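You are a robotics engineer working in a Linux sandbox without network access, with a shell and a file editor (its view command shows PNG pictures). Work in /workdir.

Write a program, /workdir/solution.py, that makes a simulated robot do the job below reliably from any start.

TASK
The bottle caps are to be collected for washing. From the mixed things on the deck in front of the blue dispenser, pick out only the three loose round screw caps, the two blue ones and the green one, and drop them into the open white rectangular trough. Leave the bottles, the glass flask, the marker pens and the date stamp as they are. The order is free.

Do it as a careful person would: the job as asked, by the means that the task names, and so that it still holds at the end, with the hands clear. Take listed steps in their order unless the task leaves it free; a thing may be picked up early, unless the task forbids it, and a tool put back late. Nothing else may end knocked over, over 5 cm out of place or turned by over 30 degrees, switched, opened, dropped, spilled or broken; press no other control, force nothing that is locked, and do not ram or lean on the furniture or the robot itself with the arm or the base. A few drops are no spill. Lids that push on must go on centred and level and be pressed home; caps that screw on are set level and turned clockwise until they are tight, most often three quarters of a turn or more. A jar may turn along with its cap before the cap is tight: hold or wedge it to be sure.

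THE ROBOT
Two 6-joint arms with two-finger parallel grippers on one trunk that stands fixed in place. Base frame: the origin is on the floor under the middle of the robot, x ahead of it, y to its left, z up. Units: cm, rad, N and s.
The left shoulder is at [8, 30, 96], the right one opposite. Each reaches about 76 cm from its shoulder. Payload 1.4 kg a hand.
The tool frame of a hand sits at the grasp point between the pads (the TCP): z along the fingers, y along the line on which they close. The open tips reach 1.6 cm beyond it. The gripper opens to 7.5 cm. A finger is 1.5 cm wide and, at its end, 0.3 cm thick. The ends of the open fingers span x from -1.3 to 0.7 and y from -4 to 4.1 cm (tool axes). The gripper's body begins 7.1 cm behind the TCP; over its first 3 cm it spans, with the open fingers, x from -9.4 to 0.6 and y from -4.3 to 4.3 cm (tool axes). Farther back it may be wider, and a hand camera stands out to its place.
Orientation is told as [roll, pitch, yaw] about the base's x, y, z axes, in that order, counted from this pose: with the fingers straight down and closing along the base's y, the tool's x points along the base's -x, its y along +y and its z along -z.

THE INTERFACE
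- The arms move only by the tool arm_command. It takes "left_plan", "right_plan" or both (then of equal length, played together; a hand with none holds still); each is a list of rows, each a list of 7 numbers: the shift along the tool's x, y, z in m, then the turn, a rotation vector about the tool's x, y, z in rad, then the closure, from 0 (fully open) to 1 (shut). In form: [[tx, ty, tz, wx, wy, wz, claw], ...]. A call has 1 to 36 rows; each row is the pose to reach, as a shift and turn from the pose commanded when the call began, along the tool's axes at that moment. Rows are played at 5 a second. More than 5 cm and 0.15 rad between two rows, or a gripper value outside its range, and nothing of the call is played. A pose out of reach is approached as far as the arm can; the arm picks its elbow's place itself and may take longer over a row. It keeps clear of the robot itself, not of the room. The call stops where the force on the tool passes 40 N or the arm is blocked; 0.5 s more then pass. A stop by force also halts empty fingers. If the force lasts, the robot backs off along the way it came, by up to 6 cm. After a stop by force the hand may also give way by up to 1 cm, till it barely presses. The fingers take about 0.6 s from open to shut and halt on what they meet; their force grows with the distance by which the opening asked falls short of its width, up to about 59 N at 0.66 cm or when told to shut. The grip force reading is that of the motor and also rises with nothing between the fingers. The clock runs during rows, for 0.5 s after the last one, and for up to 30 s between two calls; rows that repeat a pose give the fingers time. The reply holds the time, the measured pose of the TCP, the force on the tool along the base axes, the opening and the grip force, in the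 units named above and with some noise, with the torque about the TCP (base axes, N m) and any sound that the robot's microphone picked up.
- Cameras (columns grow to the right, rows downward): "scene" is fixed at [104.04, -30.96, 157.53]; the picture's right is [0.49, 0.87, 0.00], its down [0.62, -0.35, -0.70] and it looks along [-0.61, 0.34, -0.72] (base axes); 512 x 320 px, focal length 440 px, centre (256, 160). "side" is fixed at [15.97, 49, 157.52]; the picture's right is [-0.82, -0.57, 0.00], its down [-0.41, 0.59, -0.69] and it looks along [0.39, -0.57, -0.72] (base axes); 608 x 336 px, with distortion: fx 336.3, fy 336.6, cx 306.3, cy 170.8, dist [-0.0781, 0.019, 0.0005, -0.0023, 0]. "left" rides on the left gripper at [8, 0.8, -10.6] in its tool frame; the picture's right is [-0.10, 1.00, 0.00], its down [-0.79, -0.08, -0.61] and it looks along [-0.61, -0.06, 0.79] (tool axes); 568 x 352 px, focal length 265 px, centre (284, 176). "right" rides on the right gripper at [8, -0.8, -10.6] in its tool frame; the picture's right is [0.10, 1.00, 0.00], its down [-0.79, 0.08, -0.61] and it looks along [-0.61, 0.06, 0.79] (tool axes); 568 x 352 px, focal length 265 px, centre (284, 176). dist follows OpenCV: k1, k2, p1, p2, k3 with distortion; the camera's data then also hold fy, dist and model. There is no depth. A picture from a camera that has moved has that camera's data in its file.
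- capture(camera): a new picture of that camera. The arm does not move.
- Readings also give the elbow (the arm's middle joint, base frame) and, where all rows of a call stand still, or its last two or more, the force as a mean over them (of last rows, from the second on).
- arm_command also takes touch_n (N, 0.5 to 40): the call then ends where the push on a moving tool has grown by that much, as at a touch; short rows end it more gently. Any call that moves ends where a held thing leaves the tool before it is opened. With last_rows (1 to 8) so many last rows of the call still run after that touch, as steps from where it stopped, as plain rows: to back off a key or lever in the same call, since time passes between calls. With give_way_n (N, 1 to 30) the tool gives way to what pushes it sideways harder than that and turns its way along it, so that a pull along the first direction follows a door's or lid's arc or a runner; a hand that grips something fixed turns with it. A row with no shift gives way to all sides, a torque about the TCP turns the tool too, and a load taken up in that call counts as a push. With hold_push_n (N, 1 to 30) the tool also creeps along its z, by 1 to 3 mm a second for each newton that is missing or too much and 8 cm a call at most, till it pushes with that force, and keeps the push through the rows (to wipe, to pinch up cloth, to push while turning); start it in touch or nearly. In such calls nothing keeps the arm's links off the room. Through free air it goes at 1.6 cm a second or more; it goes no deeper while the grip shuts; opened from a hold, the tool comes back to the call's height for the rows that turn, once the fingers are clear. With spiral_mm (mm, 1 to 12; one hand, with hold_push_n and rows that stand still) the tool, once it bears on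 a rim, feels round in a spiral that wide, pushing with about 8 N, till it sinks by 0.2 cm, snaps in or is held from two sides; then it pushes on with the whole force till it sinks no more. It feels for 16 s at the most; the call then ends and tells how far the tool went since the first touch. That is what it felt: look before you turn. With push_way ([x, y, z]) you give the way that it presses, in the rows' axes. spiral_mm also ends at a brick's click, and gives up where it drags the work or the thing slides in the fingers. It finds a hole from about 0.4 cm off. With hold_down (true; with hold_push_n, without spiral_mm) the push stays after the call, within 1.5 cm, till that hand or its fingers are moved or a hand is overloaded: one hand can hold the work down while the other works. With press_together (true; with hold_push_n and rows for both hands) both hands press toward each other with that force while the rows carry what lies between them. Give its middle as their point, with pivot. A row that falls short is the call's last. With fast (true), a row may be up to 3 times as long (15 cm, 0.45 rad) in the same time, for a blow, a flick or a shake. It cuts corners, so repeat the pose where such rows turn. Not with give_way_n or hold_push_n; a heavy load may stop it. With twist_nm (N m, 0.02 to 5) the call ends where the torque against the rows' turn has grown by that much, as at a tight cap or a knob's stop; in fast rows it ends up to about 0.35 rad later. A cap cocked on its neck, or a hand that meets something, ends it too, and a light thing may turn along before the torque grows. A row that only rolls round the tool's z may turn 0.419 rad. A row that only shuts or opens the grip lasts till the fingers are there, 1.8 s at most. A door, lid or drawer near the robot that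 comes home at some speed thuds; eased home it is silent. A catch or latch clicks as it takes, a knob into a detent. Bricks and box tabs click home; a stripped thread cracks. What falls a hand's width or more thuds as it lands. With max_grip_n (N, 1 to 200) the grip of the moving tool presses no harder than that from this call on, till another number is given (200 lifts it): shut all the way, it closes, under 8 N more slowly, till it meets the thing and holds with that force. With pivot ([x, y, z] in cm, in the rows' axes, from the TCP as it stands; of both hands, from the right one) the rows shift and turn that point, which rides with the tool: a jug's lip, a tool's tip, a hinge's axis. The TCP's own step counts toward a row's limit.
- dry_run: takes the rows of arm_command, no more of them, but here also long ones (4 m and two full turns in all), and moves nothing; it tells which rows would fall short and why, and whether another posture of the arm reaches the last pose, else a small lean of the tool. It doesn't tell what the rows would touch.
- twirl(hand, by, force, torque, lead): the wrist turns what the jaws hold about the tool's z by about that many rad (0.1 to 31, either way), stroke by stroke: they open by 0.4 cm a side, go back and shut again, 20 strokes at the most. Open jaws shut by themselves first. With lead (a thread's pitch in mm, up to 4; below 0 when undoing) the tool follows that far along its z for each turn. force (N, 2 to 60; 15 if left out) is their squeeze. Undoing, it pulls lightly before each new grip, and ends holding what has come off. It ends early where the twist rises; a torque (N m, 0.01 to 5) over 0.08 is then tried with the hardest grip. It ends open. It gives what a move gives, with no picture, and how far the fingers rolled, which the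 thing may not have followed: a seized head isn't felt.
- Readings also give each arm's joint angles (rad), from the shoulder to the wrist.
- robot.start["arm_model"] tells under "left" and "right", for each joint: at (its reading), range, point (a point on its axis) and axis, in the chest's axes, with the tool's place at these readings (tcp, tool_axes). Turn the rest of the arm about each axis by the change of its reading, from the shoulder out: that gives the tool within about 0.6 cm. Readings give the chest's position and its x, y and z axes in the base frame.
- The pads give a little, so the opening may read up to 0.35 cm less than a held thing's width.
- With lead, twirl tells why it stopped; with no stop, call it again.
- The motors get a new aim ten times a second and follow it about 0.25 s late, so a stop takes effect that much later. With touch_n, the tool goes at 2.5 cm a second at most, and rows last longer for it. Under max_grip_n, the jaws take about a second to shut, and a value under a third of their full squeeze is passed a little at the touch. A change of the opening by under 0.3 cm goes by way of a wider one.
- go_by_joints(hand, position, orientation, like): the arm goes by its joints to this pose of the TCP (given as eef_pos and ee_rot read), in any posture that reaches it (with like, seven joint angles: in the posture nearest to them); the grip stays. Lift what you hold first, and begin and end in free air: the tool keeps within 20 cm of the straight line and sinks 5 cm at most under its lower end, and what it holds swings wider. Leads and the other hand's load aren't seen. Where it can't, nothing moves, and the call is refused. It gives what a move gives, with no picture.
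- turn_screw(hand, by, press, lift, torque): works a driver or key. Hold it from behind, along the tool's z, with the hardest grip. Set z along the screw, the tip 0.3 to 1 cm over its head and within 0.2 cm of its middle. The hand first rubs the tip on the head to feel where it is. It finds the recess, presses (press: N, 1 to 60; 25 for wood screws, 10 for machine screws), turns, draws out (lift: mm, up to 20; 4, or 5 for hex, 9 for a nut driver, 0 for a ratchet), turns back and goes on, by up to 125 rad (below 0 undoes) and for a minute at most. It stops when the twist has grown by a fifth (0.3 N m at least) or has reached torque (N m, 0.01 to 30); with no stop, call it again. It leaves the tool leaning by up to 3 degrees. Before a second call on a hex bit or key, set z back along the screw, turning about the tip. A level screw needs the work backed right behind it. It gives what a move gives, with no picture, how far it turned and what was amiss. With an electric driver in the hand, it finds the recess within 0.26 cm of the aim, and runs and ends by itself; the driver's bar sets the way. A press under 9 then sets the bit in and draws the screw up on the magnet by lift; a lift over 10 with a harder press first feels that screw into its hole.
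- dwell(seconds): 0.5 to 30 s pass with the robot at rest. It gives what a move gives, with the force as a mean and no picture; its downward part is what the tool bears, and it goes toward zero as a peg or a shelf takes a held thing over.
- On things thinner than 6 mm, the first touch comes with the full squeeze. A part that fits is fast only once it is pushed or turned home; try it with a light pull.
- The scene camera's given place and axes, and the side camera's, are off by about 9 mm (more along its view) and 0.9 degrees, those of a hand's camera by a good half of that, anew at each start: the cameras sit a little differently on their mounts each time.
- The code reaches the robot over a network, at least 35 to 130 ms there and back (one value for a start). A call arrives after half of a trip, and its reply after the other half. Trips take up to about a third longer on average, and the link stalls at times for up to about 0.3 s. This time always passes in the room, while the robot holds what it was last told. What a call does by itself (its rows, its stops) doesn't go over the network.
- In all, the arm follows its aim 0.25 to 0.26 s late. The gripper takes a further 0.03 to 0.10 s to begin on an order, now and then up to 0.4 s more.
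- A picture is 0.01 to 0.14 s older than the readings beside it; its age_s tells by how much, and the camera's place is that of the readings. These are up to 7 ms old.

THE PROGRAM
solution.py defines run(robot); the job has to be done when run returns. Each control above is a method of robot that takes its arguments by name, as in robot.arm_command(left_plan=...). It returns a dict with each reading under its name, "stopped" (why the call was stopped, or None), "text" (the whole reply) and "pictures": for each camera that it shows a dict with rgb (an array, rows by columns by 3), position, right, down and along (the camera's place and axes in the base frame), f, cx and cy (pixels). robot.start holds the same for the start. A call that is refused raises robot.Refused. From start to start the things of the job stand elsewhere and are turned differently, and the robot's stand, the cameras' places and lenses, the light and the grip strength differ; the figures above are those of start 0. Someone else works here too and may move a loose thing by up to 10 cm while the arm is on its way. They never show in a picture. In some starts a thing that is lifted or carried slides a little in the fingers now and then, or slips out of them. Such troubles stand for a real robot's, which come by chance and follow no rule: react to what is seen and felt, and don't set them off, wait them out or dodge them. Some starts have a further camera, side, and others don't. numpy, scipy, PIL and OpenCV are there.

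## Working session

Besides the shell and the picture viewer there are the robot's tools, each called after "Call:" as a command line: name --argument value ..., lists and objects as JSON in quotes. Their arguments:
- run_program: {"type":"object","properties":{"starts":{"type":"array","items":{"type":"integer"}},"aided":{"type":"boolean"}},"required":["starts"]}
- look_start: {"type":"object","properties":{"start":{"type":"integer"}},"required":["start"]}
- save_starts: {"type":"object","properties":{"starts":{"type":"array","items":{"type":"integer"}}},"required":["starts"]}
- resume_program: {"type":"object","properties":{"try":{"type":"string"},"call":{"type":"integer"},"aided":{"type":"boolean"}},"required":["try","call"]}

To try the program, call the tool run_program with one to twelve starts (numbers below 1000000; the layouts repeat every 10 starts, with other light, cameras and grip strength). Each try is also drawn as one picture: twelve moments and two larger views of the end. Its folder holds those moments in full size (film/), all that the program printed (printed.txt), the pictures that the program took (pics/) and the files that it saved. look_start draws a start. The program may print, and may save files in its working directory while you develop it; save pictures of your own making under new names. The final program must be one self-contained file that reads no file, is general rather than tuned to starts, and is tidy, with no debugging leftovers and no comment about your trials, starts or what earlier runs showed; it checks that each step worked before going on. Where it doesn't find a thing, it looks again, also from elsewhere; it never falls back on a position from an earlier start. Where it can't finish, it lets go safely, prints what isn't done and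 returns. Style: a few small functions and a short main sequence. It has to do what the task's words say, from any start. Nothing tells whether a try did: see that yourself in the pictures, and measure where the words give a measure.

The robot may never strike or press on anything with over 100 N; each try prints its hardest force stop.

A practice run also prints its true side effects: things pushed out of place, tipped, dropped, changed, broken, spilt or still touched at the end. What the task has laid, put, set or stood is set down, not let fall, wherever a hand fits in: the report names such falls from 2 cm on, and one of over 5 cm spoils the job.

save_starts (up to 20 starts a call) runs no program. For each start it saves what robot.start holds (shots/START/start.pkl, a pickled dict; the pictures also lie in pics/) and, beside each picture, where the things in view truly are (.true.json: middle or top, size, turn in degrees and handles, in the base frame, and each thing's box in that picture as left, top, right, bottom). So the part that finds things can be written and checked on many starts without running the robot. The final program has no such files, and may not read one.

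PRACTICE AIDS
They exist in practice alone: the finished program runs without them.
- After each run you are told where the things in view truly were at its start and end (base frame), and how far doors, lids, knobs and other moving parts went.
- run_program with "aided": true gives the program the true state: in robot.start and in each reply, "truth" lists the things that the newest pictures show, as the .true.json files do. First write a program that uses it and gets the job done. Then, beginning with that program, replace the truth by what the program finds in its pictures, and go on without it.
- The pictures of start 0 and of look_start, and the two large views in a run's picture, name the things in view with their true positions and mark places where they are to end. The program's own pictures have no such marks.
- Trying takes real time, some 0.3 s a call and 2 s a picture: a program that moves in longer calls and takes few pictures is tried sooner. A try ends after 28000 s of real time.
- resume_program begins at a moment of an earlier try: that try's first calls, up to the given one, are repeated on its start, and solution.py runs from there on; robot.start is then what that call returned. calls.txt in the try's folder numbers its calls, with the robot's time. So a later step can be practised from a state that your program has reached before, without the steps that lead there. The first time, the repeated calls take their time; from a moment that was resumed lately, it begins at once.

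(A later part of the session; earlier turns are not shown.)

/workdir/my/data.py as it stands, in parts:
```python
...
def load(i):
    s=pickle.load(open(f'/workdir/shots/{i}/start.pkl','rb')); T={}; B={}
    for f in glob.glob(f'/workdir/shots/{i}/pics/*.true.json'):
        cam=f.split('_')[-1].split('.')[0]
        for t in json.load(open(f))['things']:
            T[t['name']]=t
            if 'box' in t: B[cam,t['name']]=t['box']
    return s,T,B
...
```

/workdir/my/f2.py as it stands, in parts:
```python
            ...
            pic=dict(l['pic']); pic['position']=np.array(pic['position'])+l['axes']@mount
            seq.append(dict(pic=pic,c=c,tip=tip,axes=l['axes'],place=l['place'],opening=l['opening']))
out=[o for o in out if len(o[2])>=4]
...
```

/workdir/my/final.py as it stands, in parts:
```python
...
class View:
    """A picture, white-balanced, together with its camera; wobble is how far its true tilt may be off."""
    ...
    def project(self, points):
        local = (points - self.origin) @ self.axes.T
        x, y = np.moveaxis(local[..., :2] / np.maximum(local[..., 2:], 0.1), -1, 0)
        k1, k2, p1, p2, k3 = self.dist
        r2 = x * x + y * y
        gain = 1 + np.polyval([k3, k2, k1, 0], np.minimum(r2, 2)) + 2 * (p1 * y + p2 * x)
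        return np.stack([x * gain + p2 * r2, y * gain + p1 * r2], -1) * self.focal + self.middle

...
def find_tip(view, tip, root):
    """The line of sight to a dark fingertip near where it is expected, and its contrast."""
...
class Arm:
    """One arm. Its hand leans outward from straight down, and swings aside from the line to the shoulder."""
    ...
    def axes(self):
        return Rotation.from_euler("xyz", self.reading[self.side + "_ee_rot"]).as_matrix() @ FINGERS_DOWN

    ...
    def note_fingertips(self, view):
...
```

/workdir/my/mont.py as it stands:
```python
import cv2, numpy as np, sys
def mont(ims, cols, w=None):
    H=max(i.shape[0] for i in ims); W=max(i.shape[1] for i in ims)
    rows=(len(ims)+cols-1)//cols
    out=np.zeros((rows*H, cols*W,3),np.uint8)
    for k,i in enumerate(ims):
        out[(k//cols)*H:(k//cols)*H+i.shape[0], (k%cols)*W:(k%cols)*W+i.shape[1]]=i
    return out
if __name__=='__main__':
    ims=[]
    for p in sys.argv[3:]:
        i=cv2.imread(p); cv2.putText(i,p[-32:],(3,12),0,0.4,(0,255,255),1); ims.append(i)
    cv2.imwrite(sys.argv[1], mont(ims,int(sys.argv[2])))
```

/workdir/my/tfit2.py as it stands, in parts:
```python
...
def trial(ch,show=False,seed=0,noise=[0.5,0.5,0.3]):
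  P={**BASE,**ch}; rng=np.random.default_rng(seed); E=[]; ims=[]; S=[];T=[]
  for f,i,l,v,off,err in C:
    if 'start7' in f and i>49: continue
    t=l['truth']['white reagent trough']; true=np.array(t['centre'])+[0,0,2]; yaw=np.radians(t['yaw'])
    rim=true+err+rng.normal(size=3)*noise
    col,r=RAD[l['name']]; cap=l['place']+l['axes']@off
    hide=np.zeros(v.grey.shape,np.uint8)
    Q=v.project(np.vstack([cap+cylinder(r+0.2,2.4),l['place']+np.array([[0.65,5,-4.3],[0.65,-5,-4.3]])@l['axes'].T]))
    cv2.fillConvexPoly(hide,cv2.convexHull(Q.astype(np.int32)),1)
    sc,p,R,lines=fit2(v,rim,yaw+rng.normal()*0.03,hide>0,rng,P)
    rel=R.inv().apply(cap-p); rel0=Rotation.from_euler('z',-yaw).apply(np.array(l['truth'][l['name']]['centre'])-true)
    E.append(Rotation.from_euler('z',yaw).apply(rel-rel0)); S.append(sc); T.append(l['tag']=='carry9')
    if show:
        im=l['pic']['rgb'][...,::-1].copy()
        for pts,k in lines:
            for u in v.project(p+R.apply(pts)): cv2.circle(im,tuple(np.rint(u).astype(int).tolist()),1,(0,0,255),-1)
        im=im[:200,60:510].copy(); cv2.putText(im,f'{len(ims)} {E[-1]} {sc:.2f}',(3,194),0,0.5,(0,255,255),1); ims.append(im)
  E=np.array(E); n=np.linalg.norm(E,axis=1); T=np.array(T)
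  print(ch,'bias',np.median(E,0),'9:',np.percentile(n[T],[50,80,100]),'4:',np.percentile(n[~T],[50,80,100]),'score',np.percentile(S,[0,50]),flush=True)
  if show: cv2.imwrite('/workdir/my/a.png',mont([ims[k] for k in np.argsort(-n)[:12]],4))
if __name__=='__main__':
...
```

Call:
run_program --starts '[86,92,93,94,95,96,97,98,99,100,101,103]'

```text
start 86: the program ran to its end; ended at 240 s after 134 calls; force stops 0; side effects: none; picture: runs/024_start86/film.png
truly, at the start (base frame, cm): wide blue screw cap middle [68.0, 11.0, 87.0], turned 0.0 degrees; white reagent trough middle [73.2, -4.1, 88.0], turned -119.0 degrees; narrow blue screw cap middle [62.0, 1.0, 87.0], turned 0.0 degrees; sterile water bottle cap middle [73.0, -18.0, 86.8], turned 0.0 degrees; blue marker pen middle [62.0, -34.8, 86.9], turned 10.0 degrees; blue marker cap middle [62.9, -39.9, 86.9], turned 10.0 degrees; blue bottle middle [74.1, 28.7, 94.6], turned 82.0 degrees; black marker cap middle [80.2, -16.6, 86.9], turned 20.0 degrees; black marker pen middle [82.0, -21.5, 86.9], turned 20.0 degrees
truly, at the end (base frame, cm): wide blue screw cap middle [71.7, -5.1, 87.4], turned -34.0 degrees; white reagent trough middle [73.2, -4.1, 88.0], turned -119.0 degrees; narrow blue screw cap middle [75.6, -0.9, 87.4], turned -27.0 degrees; sterile water bottle cap middle [72.9, -8.2, 88.3], turned 5.0 degrees; blue marker pen middle [62.0, -34.8, 86.9], turned 10.0 degrees; blue marker cap middle [62.9, -39.9, 86.9], turned 10.0 degrees; blue bottle middle [74.1, 28.7, 94.6], turned 82.0 degrees
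truly, parts that move: dispenser plate carrier slides from 0 (shut) to 148 (open) mm: 0 at the start, 0 to 0 on the way, 0 at the end; blue pump cover turns from 0 (shut) to 95 (open) degrees: -0 at the start, -0 to -0 on the way, -0 at the end
Setting the wide blue cap down: the left hand can't get at the trough well
All three caps lie in the trough.

start 92: the program ran to its end; ended at 172 s after 104 calls; force stops 0; side effects: none; picture: runs/024_start92/film.png
truly, at the start (base frame, cm): wide blue screw cap middle [63.0, 11.0, 87.0], turned 0.0 degrees; white reagent trough middle [69.2, -4.2, 88.0], turned 108.0 degrees; narrow blue screw cap middle [57.0, 1.0, 87.0], turned 0.0 degrees; sterile water bottle cap middle [68.0, -18.0, 86.8], turned 0.0 degrees; blue marker pen middle [57.0, -34.8, 86.9], turned 10.0 degrees; blue marker cap middle [57.9, -39.9, 86.9], turned 10.0 degrees; blue bottle middle [63.6, 28.1, 94.6], turned -33.0 degrees; small blue-capped bottle middle [74.8, 39.6, 90.6], turned 53.0 degrees; black marker cap middle [75.2, -16.6, 86.9], turned 20.0 degrees; black marker pen middle [77.0, -21.5, 86.9], turned 20.0 degrees; tall glass flask middle [82.8, 27.7, 98.5], turned 0.0 degrees
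truly, at the end (base frame, cm): wide blue screw cap middle [67.9, -1.8, 87.4], turned -8.0 degrees; white reagent trough middle [69.2, -4.2, 88.0], turned 109.0 degrees; narrow blue screw cap middle [68.9, -7.6, 87.4], turned -11.0 degrees; sterile water bottle cap middle [71.7, -3.8, 88.4], turned -62.0 degrees; blue marker pen middle [57.0, -34.8, 86.9], turned 10.0 degrees; blue marker cap middle [57.9, -39.9, 86.9], turned 10.0 degrees; blue bottle middle [63.6, 28.1, 94.6], turned -33.0 degrees; small blue-capped bottle middle [74.8, 39.6, 90.6], turned 53.0 degrees; black marker cap middle [75.2, -16.6, 86.9], turned 20.0 degrees
truly, parts that move: dispenser plate carrier slides from 0 (shut) to 148 (open) mm: 0 at the start, 0 to 0 on the way, 0 at the end; blue pump cover turns from 0 (shut) to 95 (open) degrees: -0 at the start, -0 to -0 on the way, -0 at the end
All three caps lie in the trough.

start 93: the program ran to its end; ended at 181 s after 103 calls; force stops 0; side effects: none; picture: runs/024_start93/film.png
truly, at the start (base frame, cm): wide blue screw cap middle [68.0, 16.0, 87.0], turned 0.0 degrees; white reagent trough middle [73.2, 0.6, 88.0], turned -156.0 degrees; narrow blue screw cap middle [62.0, 6.0, 87.0], turned 0.0 degrees; sterile water bottle cap middle [73.0, -13.0, 86.8], turned 0.0 degrees; blue marker pen middle [62.0, -29.8, 86.9], turned 10.0 degrees; blue marker cap middle [62.9, -34.9, 86.9], turned 10.0 degrees; blue bottle middle [71.1, 24.4, 94.6], turned 176.0 degrees; black marker pen middle [82.0, -16.5, 86.9], turned 20.0 degrees; black marker cap middle [80.2, -11.6, 86.9], turned 20.0 degrees
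truly, at the end (base frame, cm): wide blue screw cap middle [70.4, -1.9, 88.7], turned -120.0 degrees; white reagent trough middle [73.2, 0.6, 88.0], turned -156.0 degrees; narrow blue screw cap middle [76.4, 0.7, 87.4], turned -4.0 degrees; sterile water bottle cap middle [68.7, 0.5, 88.3], turned 27.0 degrees; blue marker pen middle [62.0, -29.8, 86.9], turned 10.0 degrees; blue marker cap middle [62.9, -34.9, 86.9], turned 10.0 degrees; blue bottle middle [71.1, 24.4, 94.6], turned 176.0 degrees
truly, parts that move: dispenser plate carrier slides from 0 (shut) to 148 (open) mm: 0 at the start, 0 to 0 on the way, 0 at the end; blue pump cover turns from 0 (shut) to 95 (open) degrees: -0 at the start, -0 to -0 on the way, -0 at the end
All three caps lie in the trough.

start 94: the program ran to its end; ended at 256 s after 147 calls; force stops 0; side effects: none; picture: runs/024_start94/film.png
truly, at the start (base frame, cm): wide blue screw cap middle [68.0, 6.0, 87.0], turned 0.0 degrees; white reagent trough middle [71.8, -11.1, 88.0], turned 81.0 degrees; narrow blue screw cap middle [62.0, -4.0, 87.0], turned 0.0 degrees; sterile water bottle cap middle [73.0, -23.0, 86.8], turned 0.0 degrees; blue marker pen middle [62.0, -39.8, 86.9], turned 10.0 degrees; blue marker cap middle [62.9, -44.9, 86.9], turned 10.0 degrees; blue bottle middle [71.1, 18.4, 94.6], turned 94.0 degrees; black marker cap middle [80.2, -21.6, 86.9], turned 20.0 degrees; black marker pen middle [82.0, -26.5, 86.9], turned 20.0 degrees
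truly, at the end (base frame, cm): wide blue screw cap middle [70.2, -14.0, 87.4], turned -25.0 degrees; white reagent trough middle [71.8, -11.1, 88.0], turned 81.0 degrees; narrow blue screw cap middle [72.2, -7.8, 87.4], turned -9.0 degrees; sterile water bottle cap middle [74.0, -11.3, 88.3], turned -67.0 degrees; blue marker pen middle [62.0, -39.8, 86.9], turned 10.0 degrees; blue marker cap middle [62.9, -44.9, 86.9], turned 10.0 degrees; blue bottle middle [71.1, 18.4, 94.6], turned 94.0 degrees
truly, parts that move: dispenser plate carrier slides from 0 (shut) to 148 (open) mm: 0 at the start, 0 to 0 on the way, 0 at the end; blue pump cover turns from 0 (shut) to 95 (open) degrees: -0 at the start, -0 to -0 on the way, -0 at the end
Trying again: the right hand can't get at the wide blue cap
Setting the wide blue cap down: the left hand can't get at the trough well
All three caps lie in the trough.

start 95: the program ran to its end; ended at 169 s after 100 calls; force stops 0; side effects: none; picture: runs/024_start95/film.png
truly, at the start (base frame, cm): wide blue screw cap middle [63.0, 16.0, 87.0], turned 0.0 degrees; white reagent trough middle [68.4, 3.2, 88.0], turned 0.0 degrees; narrow blue screw cap middle [57.0, 6.0, 87.0], turned 0.0 degrees; sterile water bottle cap middle [68.0, -13.0, 86.8], turned 0.0 degrees; blue marker pen middle [57.0, -29.8, 86.9], turned 10.0 degrees; blue marker cap middle [57.9, -34.9, 86.9], turned 10.0 degrees; blue bottle middle [70.0, 25.1, 94.6], turned 36.0 degrees; small blue-capped bottle middle [72.8, 46.2, 90.6], turned -12.0 degrees; black marker pen middle [77.0, -16.5, 86.9], turned 20.0 degrees; black marker cap middle [75.2, -11.6, 86.9], turned 20.0 degrees; tall glass flask middle [82.8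, 32.7, 98.5], turned 0.0 degrees; clear microplate middle [78.5, -45.0, 101.7], turned 0.0 degrees
truly, at the end (base frame, cm): wide blue screw cap middle [70.1, 4.9, 87.4], turned -163.0 degrees; white reagent trough middle [68.4, 3.2, 88.0], turned 0.0 degrees; narrow blue screw cap middle [65.9, 2.0, 87.4], turned -170.0 degrees; sterile water bottle cap middle [64.2, 5.6, 88.4], turned 11.0 degrees; blue marker pen middle [57.0, -29.8, 86.9], turned 10.0 degrees; blue marker cap middle [57.9, -34.9, 86.9], turned 10.0 degrees; blue bottle middle [70.0, 25.1, 94.6], turned 36.0 degrees; small blue-capped bottle middle [72.8, 46.2, 90.6], turned -12.0 degrees
truly, parts that move: dispenser plate carrier slides from 0 (shut) to 148 (open) mm: 0 at the start, 0 to 0 on the way, 0 at the end; blue pump cover turns from 0 (shut) to 95 (open) degrees: -0 at the start, -0 to -0 on the way, -0 at the end
All three caps lie in the trough.

start 96: the program ran to its end; ended at 231 s after 134 calls; force stops 0; side effects: none; picture: runs/024_start96/film.png
truly, at the start (base frame, cm): wide blue screw cap middle [68.0, 11.0, 87.0], turned 0.0 degrees; white reagent trough middle [73.2, -4.1, 88.0], turned -119.0 degrees; narrow blue screw cap middle [62.0, 1.0, 87.0], turned 0.0 degrees; sterile water bottle cap middle [73.0, -18.0, 86.8], turned 0.0 degrees; blue marker pen middle [62.0, -34.8, 86.9], turned 10.0 degrees; blue marker cap middle [62.9, -39.9, 86.9], turned 10.0 degrees; blue bottle middle [74.1, 28.7, 94.6], turned 82.0 degrees; black marker cap middle [80.2, -16.6, 86.9], turned 20.0 degrees; black marker pen middle [82.0, -21.5, 86.9], turned 20.0 degrees
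truly, at the end (base frame, cm): wide blue screw cap middle [72.0, -5.9, 87.4], turned -19.0 degrees; white reagent trough middle [73.1, -4.0, 88.0], turned -118.0 degrees; narrow blue screw cap middle [76.0, -2.0, 88.5], turned 152.0 degrees; sterile water bottle cap middle [71.3, -1.9, 88.4], turned 87.0 degrees; blue marker pen middle [62.0, -34.8, 86.9], turned 10.0 degrees; blue marker cap middle [62.9, -39.9, 86.9], turned 10.0 degrees; blue bottle middle [74.1, 28.7, 94.6], turned 82.0 degrees
truly, parts that move: dispenser plate carrier slides from 0 (shut) to 148 (open) mm: 0 at the start, 0 to 0 on the way, 0 at the end; blue pump cover turns from 0 (shut) to 95 (open) degrees: -0 at the start, -0 to -0 on the way, -0 at the end
Setting the wide blue cap down: the left hand can't get at the trough well
All three caps lie in the trough.

start 97: the program ran to its end; ended at 224 s after 132 calls; force stops 0; side effects: none; picture: runs/024_start97/film.png
truly, at the start (base frame, cm): wide blue screw cap middle [68.0, 6.0, 87.0], turned 0.0 degrees; white reagent trough middle [74.0, -6.8, 88.0], turned -150.0 degrees; narrow blue screw cap middle [62.0, -4.0, 87.0], turned 0.0 degrees; sterile water bottle cap middle [73.0, -23.0, 86.8], turned 0.0 degrees; blue marker pen middle [62.0, -39.8, 86.9], turned 10.0 degrees; blue marker cap middle [62.9, -44.9, 86.9], turned 10.0 degrees; blue bottle middle [75.2, 23.6, 94.6], turned 155.0 degrees; small blue-capped bottle middle [80.9, 34.6, 90.6], turned 127.0 degrees; black marker cap middle [80.2, -21.6, 86.9], turned 20.0 degrees; black marker pen middle [82.0, -26.5, 86.9], turned 20.0 degrees
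truly, at the end (base frame, cm): wide blue screw cap middle [71.1, -6.8, 87.4], turned -14.0 degrees; white reagent trough middle [74.0, -6.8, 88.0], turned -150.0 degrees; narrow blue screw cap middle [76.0, -3.7, 87.4], turned -4.0 degrees; sterile water bottle cap middle [78.8, -6.8, 88.3], turned -153.0 degrees; blue marker pen middle [62.0, -39.8, 86.9], turned 10.0 degrees; blue marker cap middle [62.9, -44.9, 86.9], turned 10.0 degrees; blue bottle middle [75.2, 23.6, 94.6], turned 155.0 degrees
truly, parts that move: dispenser plate carrier slides from 0 (shut) to 148 (open) mm: 0 at the start, 0 to 0 on the way, 0 at the end; blue pump cover turns from 0 (shut) to 95 (open) degrees: -0 at the start, -0 to -0 on the way, -0 at the end
Setting the wide blue cap down: the left hand can't get at the trough well
All three caps lie in the trough.

start 98: the program ran to its end; ended at 179 s after 105 calls; force stops 0; side effects: none; picture: runs/024_start98/film.png
truly, at the start (base frame, cm): wide blue screw cap middle [63.0, 11.0, 87.0], turned 0.0 degrees; white reagent trough middle [68.3, -4.3, 88.0], turned -75.0 degrees; narrow blue screw cap middle [57.0, 1.0, 87.0], turned 0.0 degrees; sterile water bottle cap middle [68.0, -18.0, 86.8], turned 0.0 degrees; blue marker pen middle [57.0, -34.8, 86.9], turned 10.0 degrees; blue marker cap middle [57.9, -39.9, 86.9], turned 10.0 degrees; blue bottle middle [70.4, 22.4, 94.6], turned 89.0 degrees; black marker cap middle [75.2, -16.6, 86.9], turned 20.0 degrees; black marker pen middle [77.0, -21.5, 86.9], turned 20.0 degrees; tall glass flask middle [82.8, 27.7, 98.5], turned 0.0 degrees
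truly, at the end (base frame, cm): wide blue screw cap middle [67.0, -1.5, 87.4], turned -8.0 degrees; white reagent trough middle [68.4, -4.3, 88.0], turned -74.0 degrees; narrow blue screw cap middle [70.3, -7.2, 87.4], turned -137.0 degrees; sterile water bottle cap middle [67.4, -6.2, 88.3], turned 16.0 degrees; blue marker pen middle [57.0, -34.8, 86.9], turned 10.0 degrees; blue marker cap middle [57.9, -39.9, 86.9], turned 10.0 degrees; blue bottle middle [70.4, 22.4, 94.6], turned 89.0 degrees; black marker cap middle [75.2, -16.6, 86.9], turned 20.0 degrees
truly, parts that move: dispenser plate carrier slides from 0 (shut) to 148 (open) mm: 0 at the start, 0 to 0 on the way, 0 at the end; blue pump cover turns from 0 (shut) to 95 (open) degrees: -0 at the start, -0 to -0 on the way, -0 at the end
All three caps lie in the trough.

start 99: the program ran to its end; ended at 182 s after 106 calls; force stops 0; side effects: none; picture: runs/024_start99/film.png
truly, at the start (base frame, cm): wide blue screw cap middle [63.0, 6.0, 87.0], turned 0.0 degrees; white reagent trough middle [68.7, -6.0, 88.0], turned 34.0 degrees; narrow blue screw cap middle [57.0, -4.0, 87.0], turned 0.0 degrees; sterile water bottle cap middle [68.0, -23.0, 86.8], turned 0.0 degrees; blue marker pen middle [57.0, -39.8, 86.9], turned 10.0 degrees; blue marker cap middle [57.9, -44.9, 86.9], turned 10.0 degrees; blue bottle middle [64.4, 17.1, 94.6], turned 123.0 degrees; black marker cap middle [75.2, -21.6, 86.9], turned 20.0 degrees; black marker pen middle [77.0, -26.5, 86.9], turned 20.0 degrees; small blue-capped bottle middle [78.1, 36.8, 90.6], turned -101.0 degrees; tall glass flask middle [82.8, 22.7, 98.5], turned 0.0 degrees; date stamp middle [81.0, -14.0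, 90.2], turned 0.0 degrees
truly, at the end (base frame, cm): wide blue screw cap middle [66.5, -8.6, 87.4], turned -13.0 degrees; white reagent trough middle [68.7, -6.0, 88.0], turned 34.0 degrees; narrow blue screw cap middle [71.3, -3.3, 87.4], turned -1.0 degrees; sterile water bottle cap middle [68.6, -6.0, 89.2], turned 15.0 degrees; blue marker pen middle [57.0, -39.8, 86.9], turned 10.0 degrees; blue marker cap middle [57.9, -44.9, 86.9], turned 10.0 degrees; blue bottle middle [64.4, 17.1, 94.6], turned 123.0 degrees; black marker cap middle [75.2, -21.6, 86.9], turned 20.0 degrees; black marker pen middle [77.0, -26.5, 86.9], turned 20.0 degrees
truly, parts that move: dispenser plate carrier slides from 0 (shut) to 148 (open) mm: 0 at the start, 0 to 0 on the way, 0 at the end; blue pump cover turns from 0 (shut) to 95 (open) degrees: -0 at the start, -0 to -0 on the way, -0 at the end
All three caps lie in the trough.

start 100: the program ran to its end; ended at 178 s after 104 calls; force stops 0; side effects: none; picture: runs/024_start100/film.png
truly, at the start (base frame, cm): wide blue screw cap middle [63.0, 11.0, 87.0], turned 0.0 degrees; white reagent trough middle [66.7, -4.6, 88.0], turned -101.0 degrees; narrow blue screw cap middle [57.0, 1.0, 87.0], turned 0.0 degrees; sterile water bottle cap middle [68.0, -18.0, 86.8], turned 0.0 degrees; blue marker pen middle [57.0, -34.8, 86.9], turned 10.0 degrees; blue marker cap middle [57.9, -39.9, 86.9], turned 10.0 degrees; blue bottle middle [67.0, 25.4, 94.6], turned -99.0 degrees; black marker cap middle [75.2, -16.6, 86.9], turned 20.0 degrees; black marker pen middle [77.0, -21.5, 86.9], turned 20.0 degrees; tall glass flask middle [82.8, 27.7, 98.5], turned 0.0 degrees
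truly, at the end (base frame, cm): wide blue screw cap middle [65.8, -2.5, 88.7], turned -90.0 degrees; white reagent trough middle [66.7, -4.6, 88.0], turned -101.0 degrees; narrow blue screw cap middle [66.6, -8.1, 87.4], turned 163.0 degrees; sterile water bottle cap middle [68.6, -2.6, 87.3], turned 17.0 degrees; blue marker pen middle [57.0, -34.8, 86.9], turned 10.0 degrees; blue marker cap middle [57.9, -39.9, 86.9], turned 10.0 degrees; blue bottle middle [67.0, 25.4, 94.6], turned -99.0 degrees; black marker cap middle [75.2, -16.6, 86.9], turned 20.0 degrees
truly, parts that move: dispenser plate carrier slides from 0 (shut) to 148 (open) mm: 0 at the start, 0 to 0 on the way, 0 at the end; blue pump cover turns from 0 (shut) to 95 (open) degrees: -0 at the start, -0 to -0 on the way, -0 at the end
All three caps lie in the trough.

start 101: the program ran to its end; ended at 181 s after 101 calls; force stops 0; side effects: none; picture: runs/024_start101/film.png
truly, at the start (base frame, cm): wide blue screw cap middle [63.0, 11.0, 87.0], turned 0.0 degrees; white reagent trough middle [69.2, -6.5, 88.0], turned -162.0 degrees; narrow blue screw cap middle [57.0, 1.0, 87.0], turned 0.0 degrees; sterile water bottle cap middle [68.0, -18.0, 86.8], turned 0.0 degrees; blue marker pen middle [57.0, -34.8, 86.9], turned 10.0 degrees; blue marker cap middle [57.9, -39.9, 86.9], turned 10.0 degrees; blue bottle middle [71.4, 22.1, 94.6], turned 168.0 degrees; small blue-capped bottle middle [75.0, 42.6, 90.6], turned 127.0 degrees; black marker cap middle [75.2, -16.6, 86.9], turned 20.0 degrees; tall glass flask middle [82.8, 27.7, 98.5], turned 0.0 degrees
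truly, at the end (base frame, cm): wide blue screw cap middle [67.1, -6.9, 87.4], turned -9.0 degrees; white reagent trough middle [69.2, -6.5, 88.0], turned -162.0 degrees; narrow blue screw cap middle [73.3, -6.3, 87.4], turned -13.0 degrees; sterile water bottle cap middle [69.8, -9.1, 88.3], turned 27.0 degrees; blue marker pen middle [57.0, -34.8, 86.9], turned 10.0 degrees; blue marker cap middle [57.9, -39.9, 86.9], turned 10.0 degrees; blue bottle middle [71.4, 22.1, 94.6], turned 168.0 degrees; small blue-capped bottle middle [75.0, 42.6, 90.6], turned 127.0 degrees; black marker cap middle [75.2, -16.6, 86.9], turned 20.0 degrees
truly, parts that move: dispenser plate carrier slides from 0 (shut) to 148 (open) mm: 0 at the start, 0 to 0 on the way, 0 at the end; blue pump cover turns from 0 (shut) to 95 (open) degrees: -0 at the start, -0 to -0 on the way, -0 at the end
All three caps lie in the trough.

start 103: the program ran to its end; ended at 224 s after 125 calls; force stops 0; side effects: none; picture: runs/024_start103/film.png
truly, at the start (base frame, cm): wide blue screw cap middle [68.0, 16.0, 87.0], turned 0.0 degrees; white reagent trough middle [73.2, 0.6, 88.0], turned -156.0 degrees; narrow blue screw cap middle [62.0, 6.0, 87.0], turned 0.0 degrees; sterile water bottle cap middle [73.0, -13.0, 86.8], turned 0.0 degrees; blue marker pen middle [62.0, -29.8, 86.9], turned 10.0 degrees; blue marker cap middle [62.9, -34.9, 86.9], turned 10.0 degrees; blue bottle middle [71.1, 24.4, 94.6], turned 176.0 degrees; black marker pen middle [82.0, -16.5, 86.9], turned 20.0 degrees; black marker cap middle [80.2, -11.6, 86.9], turned 20.0 degrees
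truly, at the end (base frame, cm): wide blue screw cap middle [74.2, 2.9, 87.4], turned -47.0 degrees; white reagent trough middle [73.2, 0.6, 88.0], turned -156.0 degrees; narrow blue screw cap middle [70.7, -0.2, 87.4], turned -1.0 degrees; sterile water bottle cap middle [75.2, -1.4, 88.3], turned 25.0 degrees; blue marker pen middle [62.0, -29.8, 86.9], turned 10.0 degrees; blue marker cap middle [62.9, -34.9, 86.9], turned 10.0 degrees; blue bottle middle [71.1, 24.4, 94.6], turned 176.0 degrees
truly, parts that move: dispenser plate carrier slides from 0 (shut) to 148 (open) mm: 0 at the start, 0 to 0 on the way, 0 at the end; blue pump cover turns from 0 (shut) to 95 (open) degrees: -0 at the start, -0 to -0 on the way, -0 at the end
Trying again: the wide blue cap is not where it was
All three caps lie in the trough.
```

```bash
cd /workdir; ls runs/024_start103; cat > my/chk.py <<'EOF'
import sys,numpy as np
# lines: start  trough x y yaw  then three caps x y z
for ln in sys.stdin:
    v=list(map(float,ln.split())); a=np.radians(v[3]); R=np.array([[np.cos(a),-np.sin(a)],[np.sin(a),np.cos(a)]])
    C=np.reshape(v[4:],(3,3)); loc=(C[:,:2]-v[1:3])@R
    print(int(v[0]),'ok' if (np.abs(loc)<[6.1,4.0]).all() and (C[:,2]<90).all() else 'FAIL',np.c_[loc,C[:,2]].round(1).tolist())
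EOF
python3 my/chk.py <<'EOF'
86 73.2 -4.1 -119 71.7 -5.1 87.4 75.6 -0.9 87.4 72.9 -8.2 88.3
92 69.2 -4.2 109 67.9 -1.8 87.4 68.9 -7.6 87.4 71.7 -3.8 88.4
93 73.2 0.6 -156 70.4 -1.9 88.7 76.4 0.7 87.4 68.7 0.5 88.3
94 71.8 -11.1 81 70.2 -14.0 87.4 72.2 -7.8 87.4 74.0 -11.3 88.3
95 68.4 3.2 0 70.1 4.9 87.4 65.9 2.0 87.4 64.2 5.6 88.4
96 73.1 -4.0 -118 72.0 -5.9 87.4 76.0 -2.0 88.5 71.3 -1.9 88.4
97 74.0 -6.8 -150 71.1 -6.8 87.4 76.0 -3.7 87.4 78.8 -6.8 88.3
98 68.4 -4.3 -74 67.0 -1.5 87.4 70.3 -7.2 87.4 67.4 -6.2 88.3
99 68.7 -6.0 34 66.5 -8.6 87.4 71.3 -3.3 87.4 68.6 -6.0 89.2
100 66.7 -4.6 -101 65.8 -2.5 88.7 66.6 -8.1 87.4 68.6 -2.6 87.3
101 69.2 -6.5 -162 67.1 -6.9 87.4 73.3 -6.3 87.4 69.8 -9.1 88.3
103 73.2 0.6 -156 74.2 2.9 87.4 70.7 -0.2 87.4 75.2 -1.4 88.3
EOF
head -12 runs/024_start103/dev.txt | cut -c1-260; echo; head -8 runs/024_start94/dev.txt | cut -c1-260; grep -h "SOUND" runs/024_*/dev.txt | head
```

```text
calls.txt
dev.txt
film
film.png
log.pkl
pics
play.txt
printed.txt
solution.py
86 ok [[1.6, -0.8, 87.4], [-4.0, 0.5, 87.4], [3.7, 1.7, 88.3]]
92 ok [[2.7, 0.4, 87.4], [-3.1, 1.4, 87.4], [-0.4, -2.5, 88.4]]
93 ok [[3.6, 1.1, 88.7], [-3.0, 1.2, 87.4], [4.2, -1.7, 88.3]]
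94 ok [[-3.1, 1.1, 87.4], [3.3, 0.1, 87.4], [0.1, -2.2, 88.3]]
95 ok [[1.7, 1.7, 87.4], [-2.5, -1.2, 87.4], [-4.2, 2.4, 88.4]]
96 ok [[2.2, -0.1, 87.4], [-3.1, 1.6, 88.5], [-1.0, -2.6, 88.4]]
97 ok [[2.5, -1.5, 87.4], [-3.3, -1.7, 87.4], [-4.2, 2.4, 88.3]]
98 ok [[-3.1, -0.6, 87.4], [3.3, 1.0, 87.4], [1.6, -1.5, 88.3]]
99 ok [[-3.3, -0.9, 87.4], [3.7, 0.8, 87.4], [-0.1, 0.1, 89.2]]
100 ok [[-1.9, -1.3, 88.7], [3.5, 0.6, 87.4], [-2.3, 1.5, 87.3]]
101 ok [[2.1, -0.3, 87.4], [-4.0, 1.1, 87.4], [0.2, 2.7, 88.3]]
103 ok [[-1.8, -1.7, 87.4], [2.6, -0.3, 87.4], [-1.0, 2.6, 88.3]]
  11.0 survey  offs {'scene': array([0., 0., 0.]), 'side': array([-0.29, -0.27,  0.  ])} areas [0. 0. 0. 0.] bottle [71.18 24.42 94.65] sight [('blue', array([62.05,  6.  ]), 2.04), ('blue', array([68.02, 15.87]), 2.21), ('green', array([ 72.85, -12.78]), 1.8)
  11.0 choose (wide blue cap@[68.02 15.87 87.  ], left) | caps (wide blue cap@[68.02 15.87 87.  ], narrow blue cap@[62.05  6.   87.  ], green cap@[ 72.85 -12.78  86.85]) grasp (3.49, 0.92, 0.80, 0.50) drops (3.59, 3.96)
  25.0 sight_cap  err  tipmiss [ 6.92  4.8  -7.32] lean 40 swing 46 mount None n0 drift 0.03
  30.1 sight_cap  err  tipmiss [ 4.38  3.41 -3.76] lean 46 swing 46 mount None n0 drift 0.06
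  32.9 sight_cap  err  tipmiss [ 1.64  1.35 -2.99] lean 46 swing 46 mount None n0 drift 0.02
  35.5 sight_cap SETBACK the wide blue cap is not where it was
  35.5 pick_up SETBACK the wide blue cap is not where it was
  46.9 survey  offs {'scene': array([0., 0., 0.]), 'side': array([-0.4 , -0.32,  0.  ])} areas [0. 0. 0. 0.] bottle [71.06 24.37 94.65] sight [('blue', array([62.04,  6.  ]), 2.04), ('blue', array([68.01, 15.89]), 2.21), ('green', array([ 72.86, -12.78]), 1.81
  46.9 choose (narrow blue cap@[62.04  6.   87.  ], left) | caps (wide blue cap@[68.01 15.89 87.  ], narrow blue cap@[62.04  6.   87.  ], green cap@[ 72.86 -12.78  86.85]) grasp (0.53, 2.17, 0.00, 0.80) drops (2.96, 3.09)
  58.1 sight_cap  err  tipmiss [11.25 -4.9  -7.41] lean 46 swing 0 mount [-0.84 -0.7   1.8 ] n2 drift 0.02
  64.2 sight_cap  err  tipmiss [ 4.38 -1.41 -5.05] lean 46 swing 0 mount [-0.84 -0.66  1.77] n3 drift 0.04
  67.0 sight_cap  err  tipmiss [ 2.14 -0.33 -2.71] lean 46 swing -0 mount [-0.84 -0.66  1.76] n4 drift 0.04

  10.6 survey  offs {'scene': array([0., 0., 0.]), 'side': array([-1.22, -0.65,  0.  ])} areas [0. 0. 0. 0.] bottle [68.57 17.2  94.65] sight [('blue', array([59.99, -5.21]), 2.05), ('blue', array([66.11,  4.78]), 2.22), ('green', array([ 70.86, -24.41]), 1.81
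  10.6 choose (wide blue cap@[66.11  4.78 87.  ], right) | caps (wide blue cap@[66.11  4.78 87.  ], narrow blue cap@[59.99 -5.21 87.  ], green cap@[ 70.86 -24.41  86.85]) grasp (3.01, 0.65, 0.00, 0.80) drops (6.21, 2.52)
  24.4 sight_cap  err  tipmiss [10.81  7.66 -7.35] lean 46 swing 0 mount None n0 drift 0.05
  24.4 pick_up SETBACK the right hand can't get at the wide blue cap
  34.8 survey  offs {'scene': array([0., 0., 0.]), 'side': array([-1.12, -0.71,  0.  ])} areas [0. 0. 0. 0.] bottle [68.66 17.14 94.65] sight [('blue', array([59.98, -5.21]), 2.05), ('blue', array([66.11,  4.78]), 2.22), ('green', array([ 70.87, -24.41]), 1.81
  34.8 choose (wide blue cap@[66.11  4.78 87.  ], left) | caps (wide blue cap@[66.11  4.78 87.  ], narrow blue cap@[59.98 -5.21 87.  ], green cap@[ 70.87 -24.41  86.85]) grasp (0.57, 2.15, 0.00, 0.80) drops (6.92, 2.73)
  46.1 sight_cap  err  tipmiss [10.23 -4.7  -9.4 ] lean 46 swing 0 mount [ 0.68 -0.13  0.01] n1 drift 0.03
  52.2 sight_cap  err  tipmiss [ 4.26 -2.11 -4.5 ] lean 46 swing -0 mount [ 0.82 -0.18 -0.21] n2 drift 0.05
```

```bash
cd /workdir; grep -c "mount None" runs/0{18,19,20,21,22,23,24}_*/dev.txt | grep -v ":0"; cat my/data.py; cat > my/m1.py <<'EOF'
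import sys; sys.path.insert(0,'my')
from data import *
import final as F
np.set_printoptions(precision=2,suppress=True)
class R: pass
out=[]
for i in range(80):
    s,T,B=load(i); r=R(); r.start=s
    for side in ('left','right'):
        a=F.Arm(r,side); a.note_fingertips(F.View(s['pictures'][side]))
        out.append((i,side,a.mount_errors[0] if a.mount_errors else None))
print(sum(o[2] is None for o in out),len(out))
E=np.array([o[2] for o in out if o[2] is not None]); print(E.mean(0),E.std(0),np.sort(np.linalg.norm(E,axis=1))[-10:])
import pickle; pickle.dump(out,open('/tmp/m1.pkl','wb'))
EOF
python3 my/m1.py
```

```text
runs/018_start29/dev.txt:3
runs/018_start39/dev.txt:3
runs/018_start41/dev.txt:2
runs/018_start43/dev.txt:7
runs/018_start45/dev.txt:3
runs/019_start53/dev.txt:3
runs/021_start33/dev.txt:1
runs/021_start73/dev.txt:4
runs/022_start63/dev.txt:3
runs/022_start65/dev.txt:3
runs/022_start67/dev.txt:1
runs/022_start68/dev.txt:2
runs/022_start69/dev.txt:4
runs/023_start81/dev.txt:1
runs/023_start83/dev.txt:8
runs/023_start85/dev.txt:3
runs/023_start89/dev.txt:4
runs/023_start91/dev.txt:2
runs/024_start103/dev.txt:6
runs/024_start93/dev.txt:4
runs/024_start94/dev.txt:1
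runs/024_start95/dev.txt:2
runs/024_start99/dev.txt:2
import pickle, json, glob, numpy as np
def load(i):
    s=pickle.load(open(f'/workdir/shots/{i}/start.pkl','rb')); T={}; B={}
    for f in glob.glob(f'/workdir/shots/{i}/pics/*.true.json'):
        cam=f.split('_')[-1].split('.')[0]
        for t in json.load(open(f))['things']:
            T[t['name']]=t
            if 'box' in t: B[cam,t['name']]=t['box']
    return s,T,B
CAPN=['wide blue screw cap','narrow blue screw cap','sterile water bottle cap']
112 160
[ 0.04 -0.15  0.14] [0.49 0.27 0.61] [0.96 1.01 1.07 1.07 1.17 1.23 1.24 1.25 1.73 2.34]
```

```bash
cd /workdir; cat > my/m2.py <<'EOF'
import sys,pickle,cv2; sys.path.insert(0,'my')
from data import *
from mont import mont
import final as F
np.set_printoptions(precision=2,suppress=True)
def diag(pic,place,axes,opening):
    view=F.View(pic); w=lambda p: place+axes@p
    sides = np.array([[0, 1, 0], [0, -1, 0]])
    tips = [w(F.TIP + side * (opening / 2 + 0.07)) for side in sides]
    roots = [w([0.3, 0, 0] + side * (opening / 2 + 0.35)) for side in sides]
    rays, contrasts = zip(*[F.find_tip(view, tip, root) for tip, root in zip(tips, roots)])
    across = [np.eye(3) - np.outer(ray, ray) for ray in rays]
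    misses = [a @ (tip - view.origin) for a, tip in zip(across, tips)]
    error, rest = np.linalg.lstsq(np.vstack(across), np.hstack(misses), rcond=None)[:2]
    im=pic['rgb'][...,::-1].copy()
    for r,t in zip(rays,tips):
        cv2.circle(im,tuple(view.project(view.origin+10*r).astype(int)),4,(0,255,0),1); cv2.circle(im,tuple(view.project(t).astype(int)),2,(0,0,255),-1)
    im=cv2.resize(im[70:250,160:410],None,fx=1.8,fy=1.8)
    cv2.putText(im,f"{np.array(contrasts)} {rest.sum():.2f} {axes.T@error}",(3,14),0,0.5,(0,255,255),1)
    return im,np.array(contrasts),rest.sum(),axes.T@error
if __name__=='__main__':
  ims=[]
  for d,ks in (('024_start103',[0,1,2,3]),('023_start83',[0,1,2,3])):
    S=[l for l in pickle.load(open(f'runs/{d}/log.pkl','rb')) if 'place' in l]
    for k in ks: l=S[k]; ims.append(diag(l['pic'],l['place'],l['axes'],l['opening'])[0])
  out=[o for o in pickle.load(open('/tmp/m1.pkl','rb')) if o[2] is None]
  class R: pass
  for i,side,_ in out[::6][:8]:
    s=load(i)[0]; r=R(); r.start=s; a=F.Arm(r,side); ims.append(diag(s['pictures'][side],a.place,a.axes,a.opening)[0])
  cv2.imwrite('my/a.png',mont(ims,4))
EOF
python3 my/m2.py
```

```text
(no output)
```

View /workdir/my/a.png

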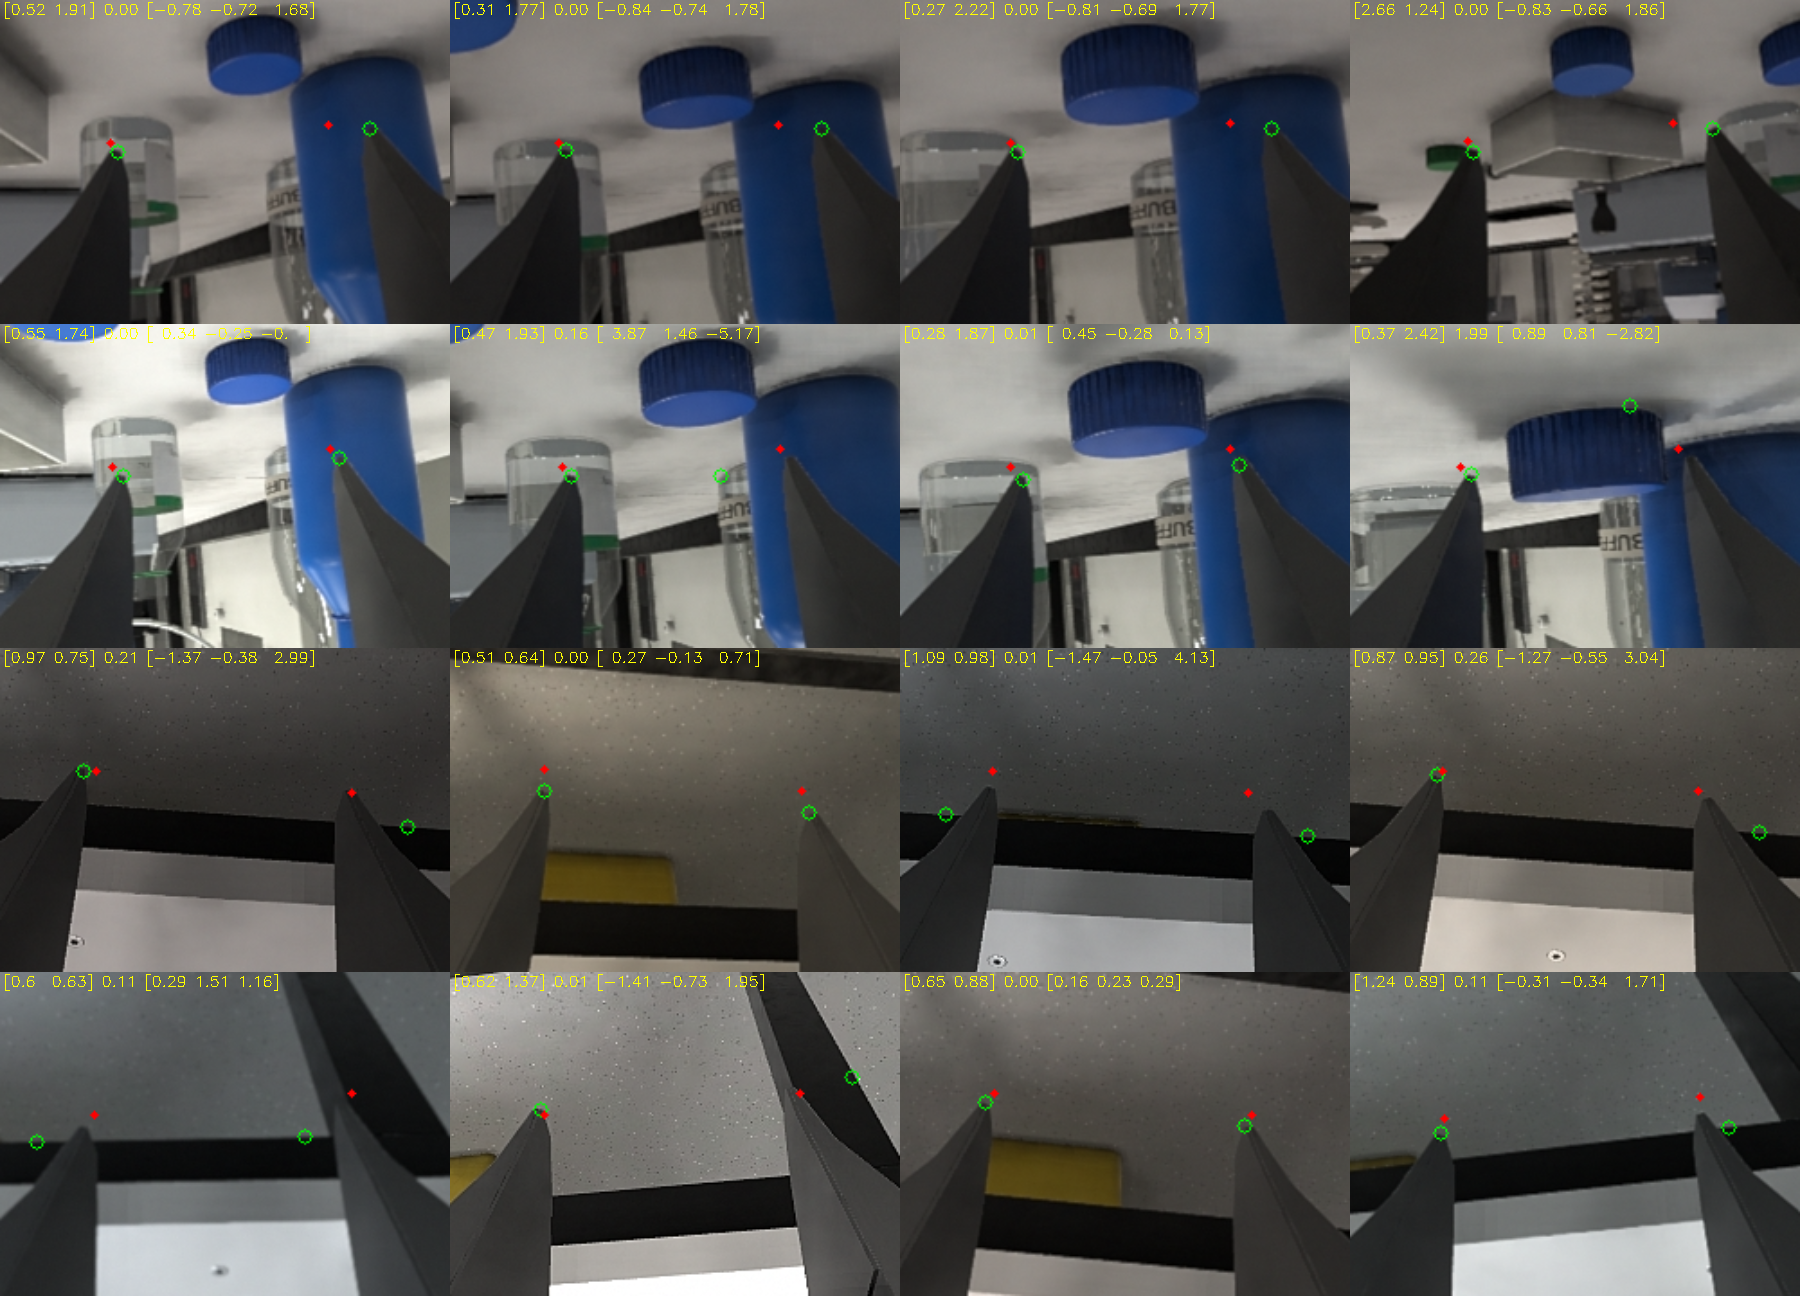

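```bash
cd /workdir/my; python3 f2.py; cat > m3.py <<'EOF'
import os; os.environ['OMP_NUM_THREADS']='1'
import sys,pickle,cv2,numpy as np
from multiprocessing import Pool
import final as F
np.set_printoptions(precision=2,suppress=True,linewidth=200)
D=pickle.load(open('/tmp/seqs.pkl','rb'))
def cal(view,place,axes,opening):
    w=lambda p: place+axes@p
    sides = np.array([[0, 1, 0], [0, -1, 0]])
    tips = [w(F.TIP + side * (opening / 2 + 0.07)) for side in sides]
    roots = [w([0.3, 0, 0] + side * (opening / 2 + 0.35)) for side in sides]
    rays, contrasts = zip(*[F.find_tip(view, tip, root) for tip, root in zip(tips, roots)])
    across = [np.eye(3) - np.outer(ray, ray) for ray in rays]
    misses = [a @ (tip - view.origin) for a, tip in zip(across, tips)]
    error, rest = np.linalg.lstsq(np.vstack(across), np.hstack(misses), rcond=None)[:2]
    return np.r_[min(contrasts),rest.sum(),axes.T@error]
def job(i):
    out=[]
    for s in D[i][2][:5]:
        v=F.View(s['pic']); v.origin=v.origin-s['axes']@s['mount']; a=cal(v,s['place'],s['axes'],s['opening'])
        v.light=np.log(cv2.GaussianBlur(v.rgb.max(2),(0,0),0.7)+0.04); b=cal(v,s['place'],s['axes'],s['opening'])
        out.append([a,b])
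    return np.array(out)
with Pool(2) as p: R=p.map(job,range(len(D)))
pickle.dump(([(d[0],d[1][0],'L' if d[2][0]['left'] else 'R') for d in D],R),open('/tmp/m3.pkl','wb'))
EOF
python3 - <<'EOF'
s=open('f2.py').read()
s=s.replace("opening=l['opening'])","opening=l['opening'],mount=mount,left=l['side']=='left')").replace("<14:","<18:")
open('f2.py','w').write(s)
EOF
python3 f2.py; python3 m3.py; cat > m4.py <<'EOF'
import pickle,numpy as np,collections
np.set_printoptions(precision=2,suppress=True,linewidth=200)
N,R=pickle.load(open('/tmp/m3.pkl','rb'))
good=lambda x,c=0.9,r=0.06:(x[...,0]>c)&(x[...,1]<r)&(np.linalg.norm(x[...,2:],axis=-1)<3)
ref=collections.defaultdict(list)
for n,r in zip(N,R): ref[n[0],n[2]]+=list(r[:,0][good(r[:,0])][:,2:])
for j in (0,1):
  for c,rr in ((0.9,0.06),(0.7,0.06),(0.7,0.02),(0.5,0.02),(0.3,0.02)):
    ok=[good(r[:,j],c,rr) for r in R]
    err=np.concatenate([r[:,j][o][:,2:]-np.median(ref[n[0],n[2]],0) for n,r,o in zip(N,R,ok) if len(ref[n[0],n[2]])>2]); e=np.linalg.norm(err,axis=1)
    print(j,c,rr,'fail by',[round(float(np.mean([not o[:k].any() for o in ok])),3) for k in (1,2,3,4)],'bias',err.mean(0),'err',np.percentile(e,[50,95,99,100]),(e>0.6).sum(),len(e))
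EOF
python3 m4.py
```

```text
326 1665
242 1244
0 0.9 0.06 fail by [0.314, 0.236, 0.087, 0.033] bias [ 0.01  0.   -0.01] err [0.07 0.22 0.35 3.46] 7 900
0 0.7 0.06 fail by [0.289, 0.215, 0.07, 0.021] bias [ 0.01  0.   -0.01] err [0.07 0.23 0.47 3.46] 9 947
0 0.7 0.02 fail by [0.326, 0.24, 0.124, 0.021] bias [ 0.  0. -0.] err [0.07 0.22 0.34 2.97] 4 915
0 0.5 0.02 fail by [0.289, 0.198, 0.099, 0.008] bias [ 0. -0. -0.] err [0.07 0.22 0.37 2.97] 4 938
0 0.3 0.02 fail by [0.277, 0.19, 0.091, 0.004] bias [ 0. -0. -0.] err [0.07 0.22 0.37 2.97] 4 945
1 0.9 0.06 fail by [0.231, 0.178, 0.041, 0.008] bias [ 0.  0. -0.] err [0.07 0.21 0.34 3.46] 5 952
1 0.7 0.06 fail by [0.223, 0.165, 0.033, 0.004] bias [ 0.    0.   -0.01] err [0.07 0.22 0.35 3.46] 6 992
1 0.7 0.02 fail by [0.252, 0.186, 0.087, 0.004] bias [-0.  0.  0.] err [0.07 0.2  0.31 3.05] 3 958
1 0.5 0.02 fail by [0.252, 0.186, 0.087, 0.004] bias [-0.  0.  0.] err [0.07 0.2  0.31 3.05] 3 970
1 0.3 0.02 fail by [0.252, 0.186, 0.087, 0.004] bias [-0.  0.  0.] err [0.07 0.2  0.31 3.05] 3 970
```

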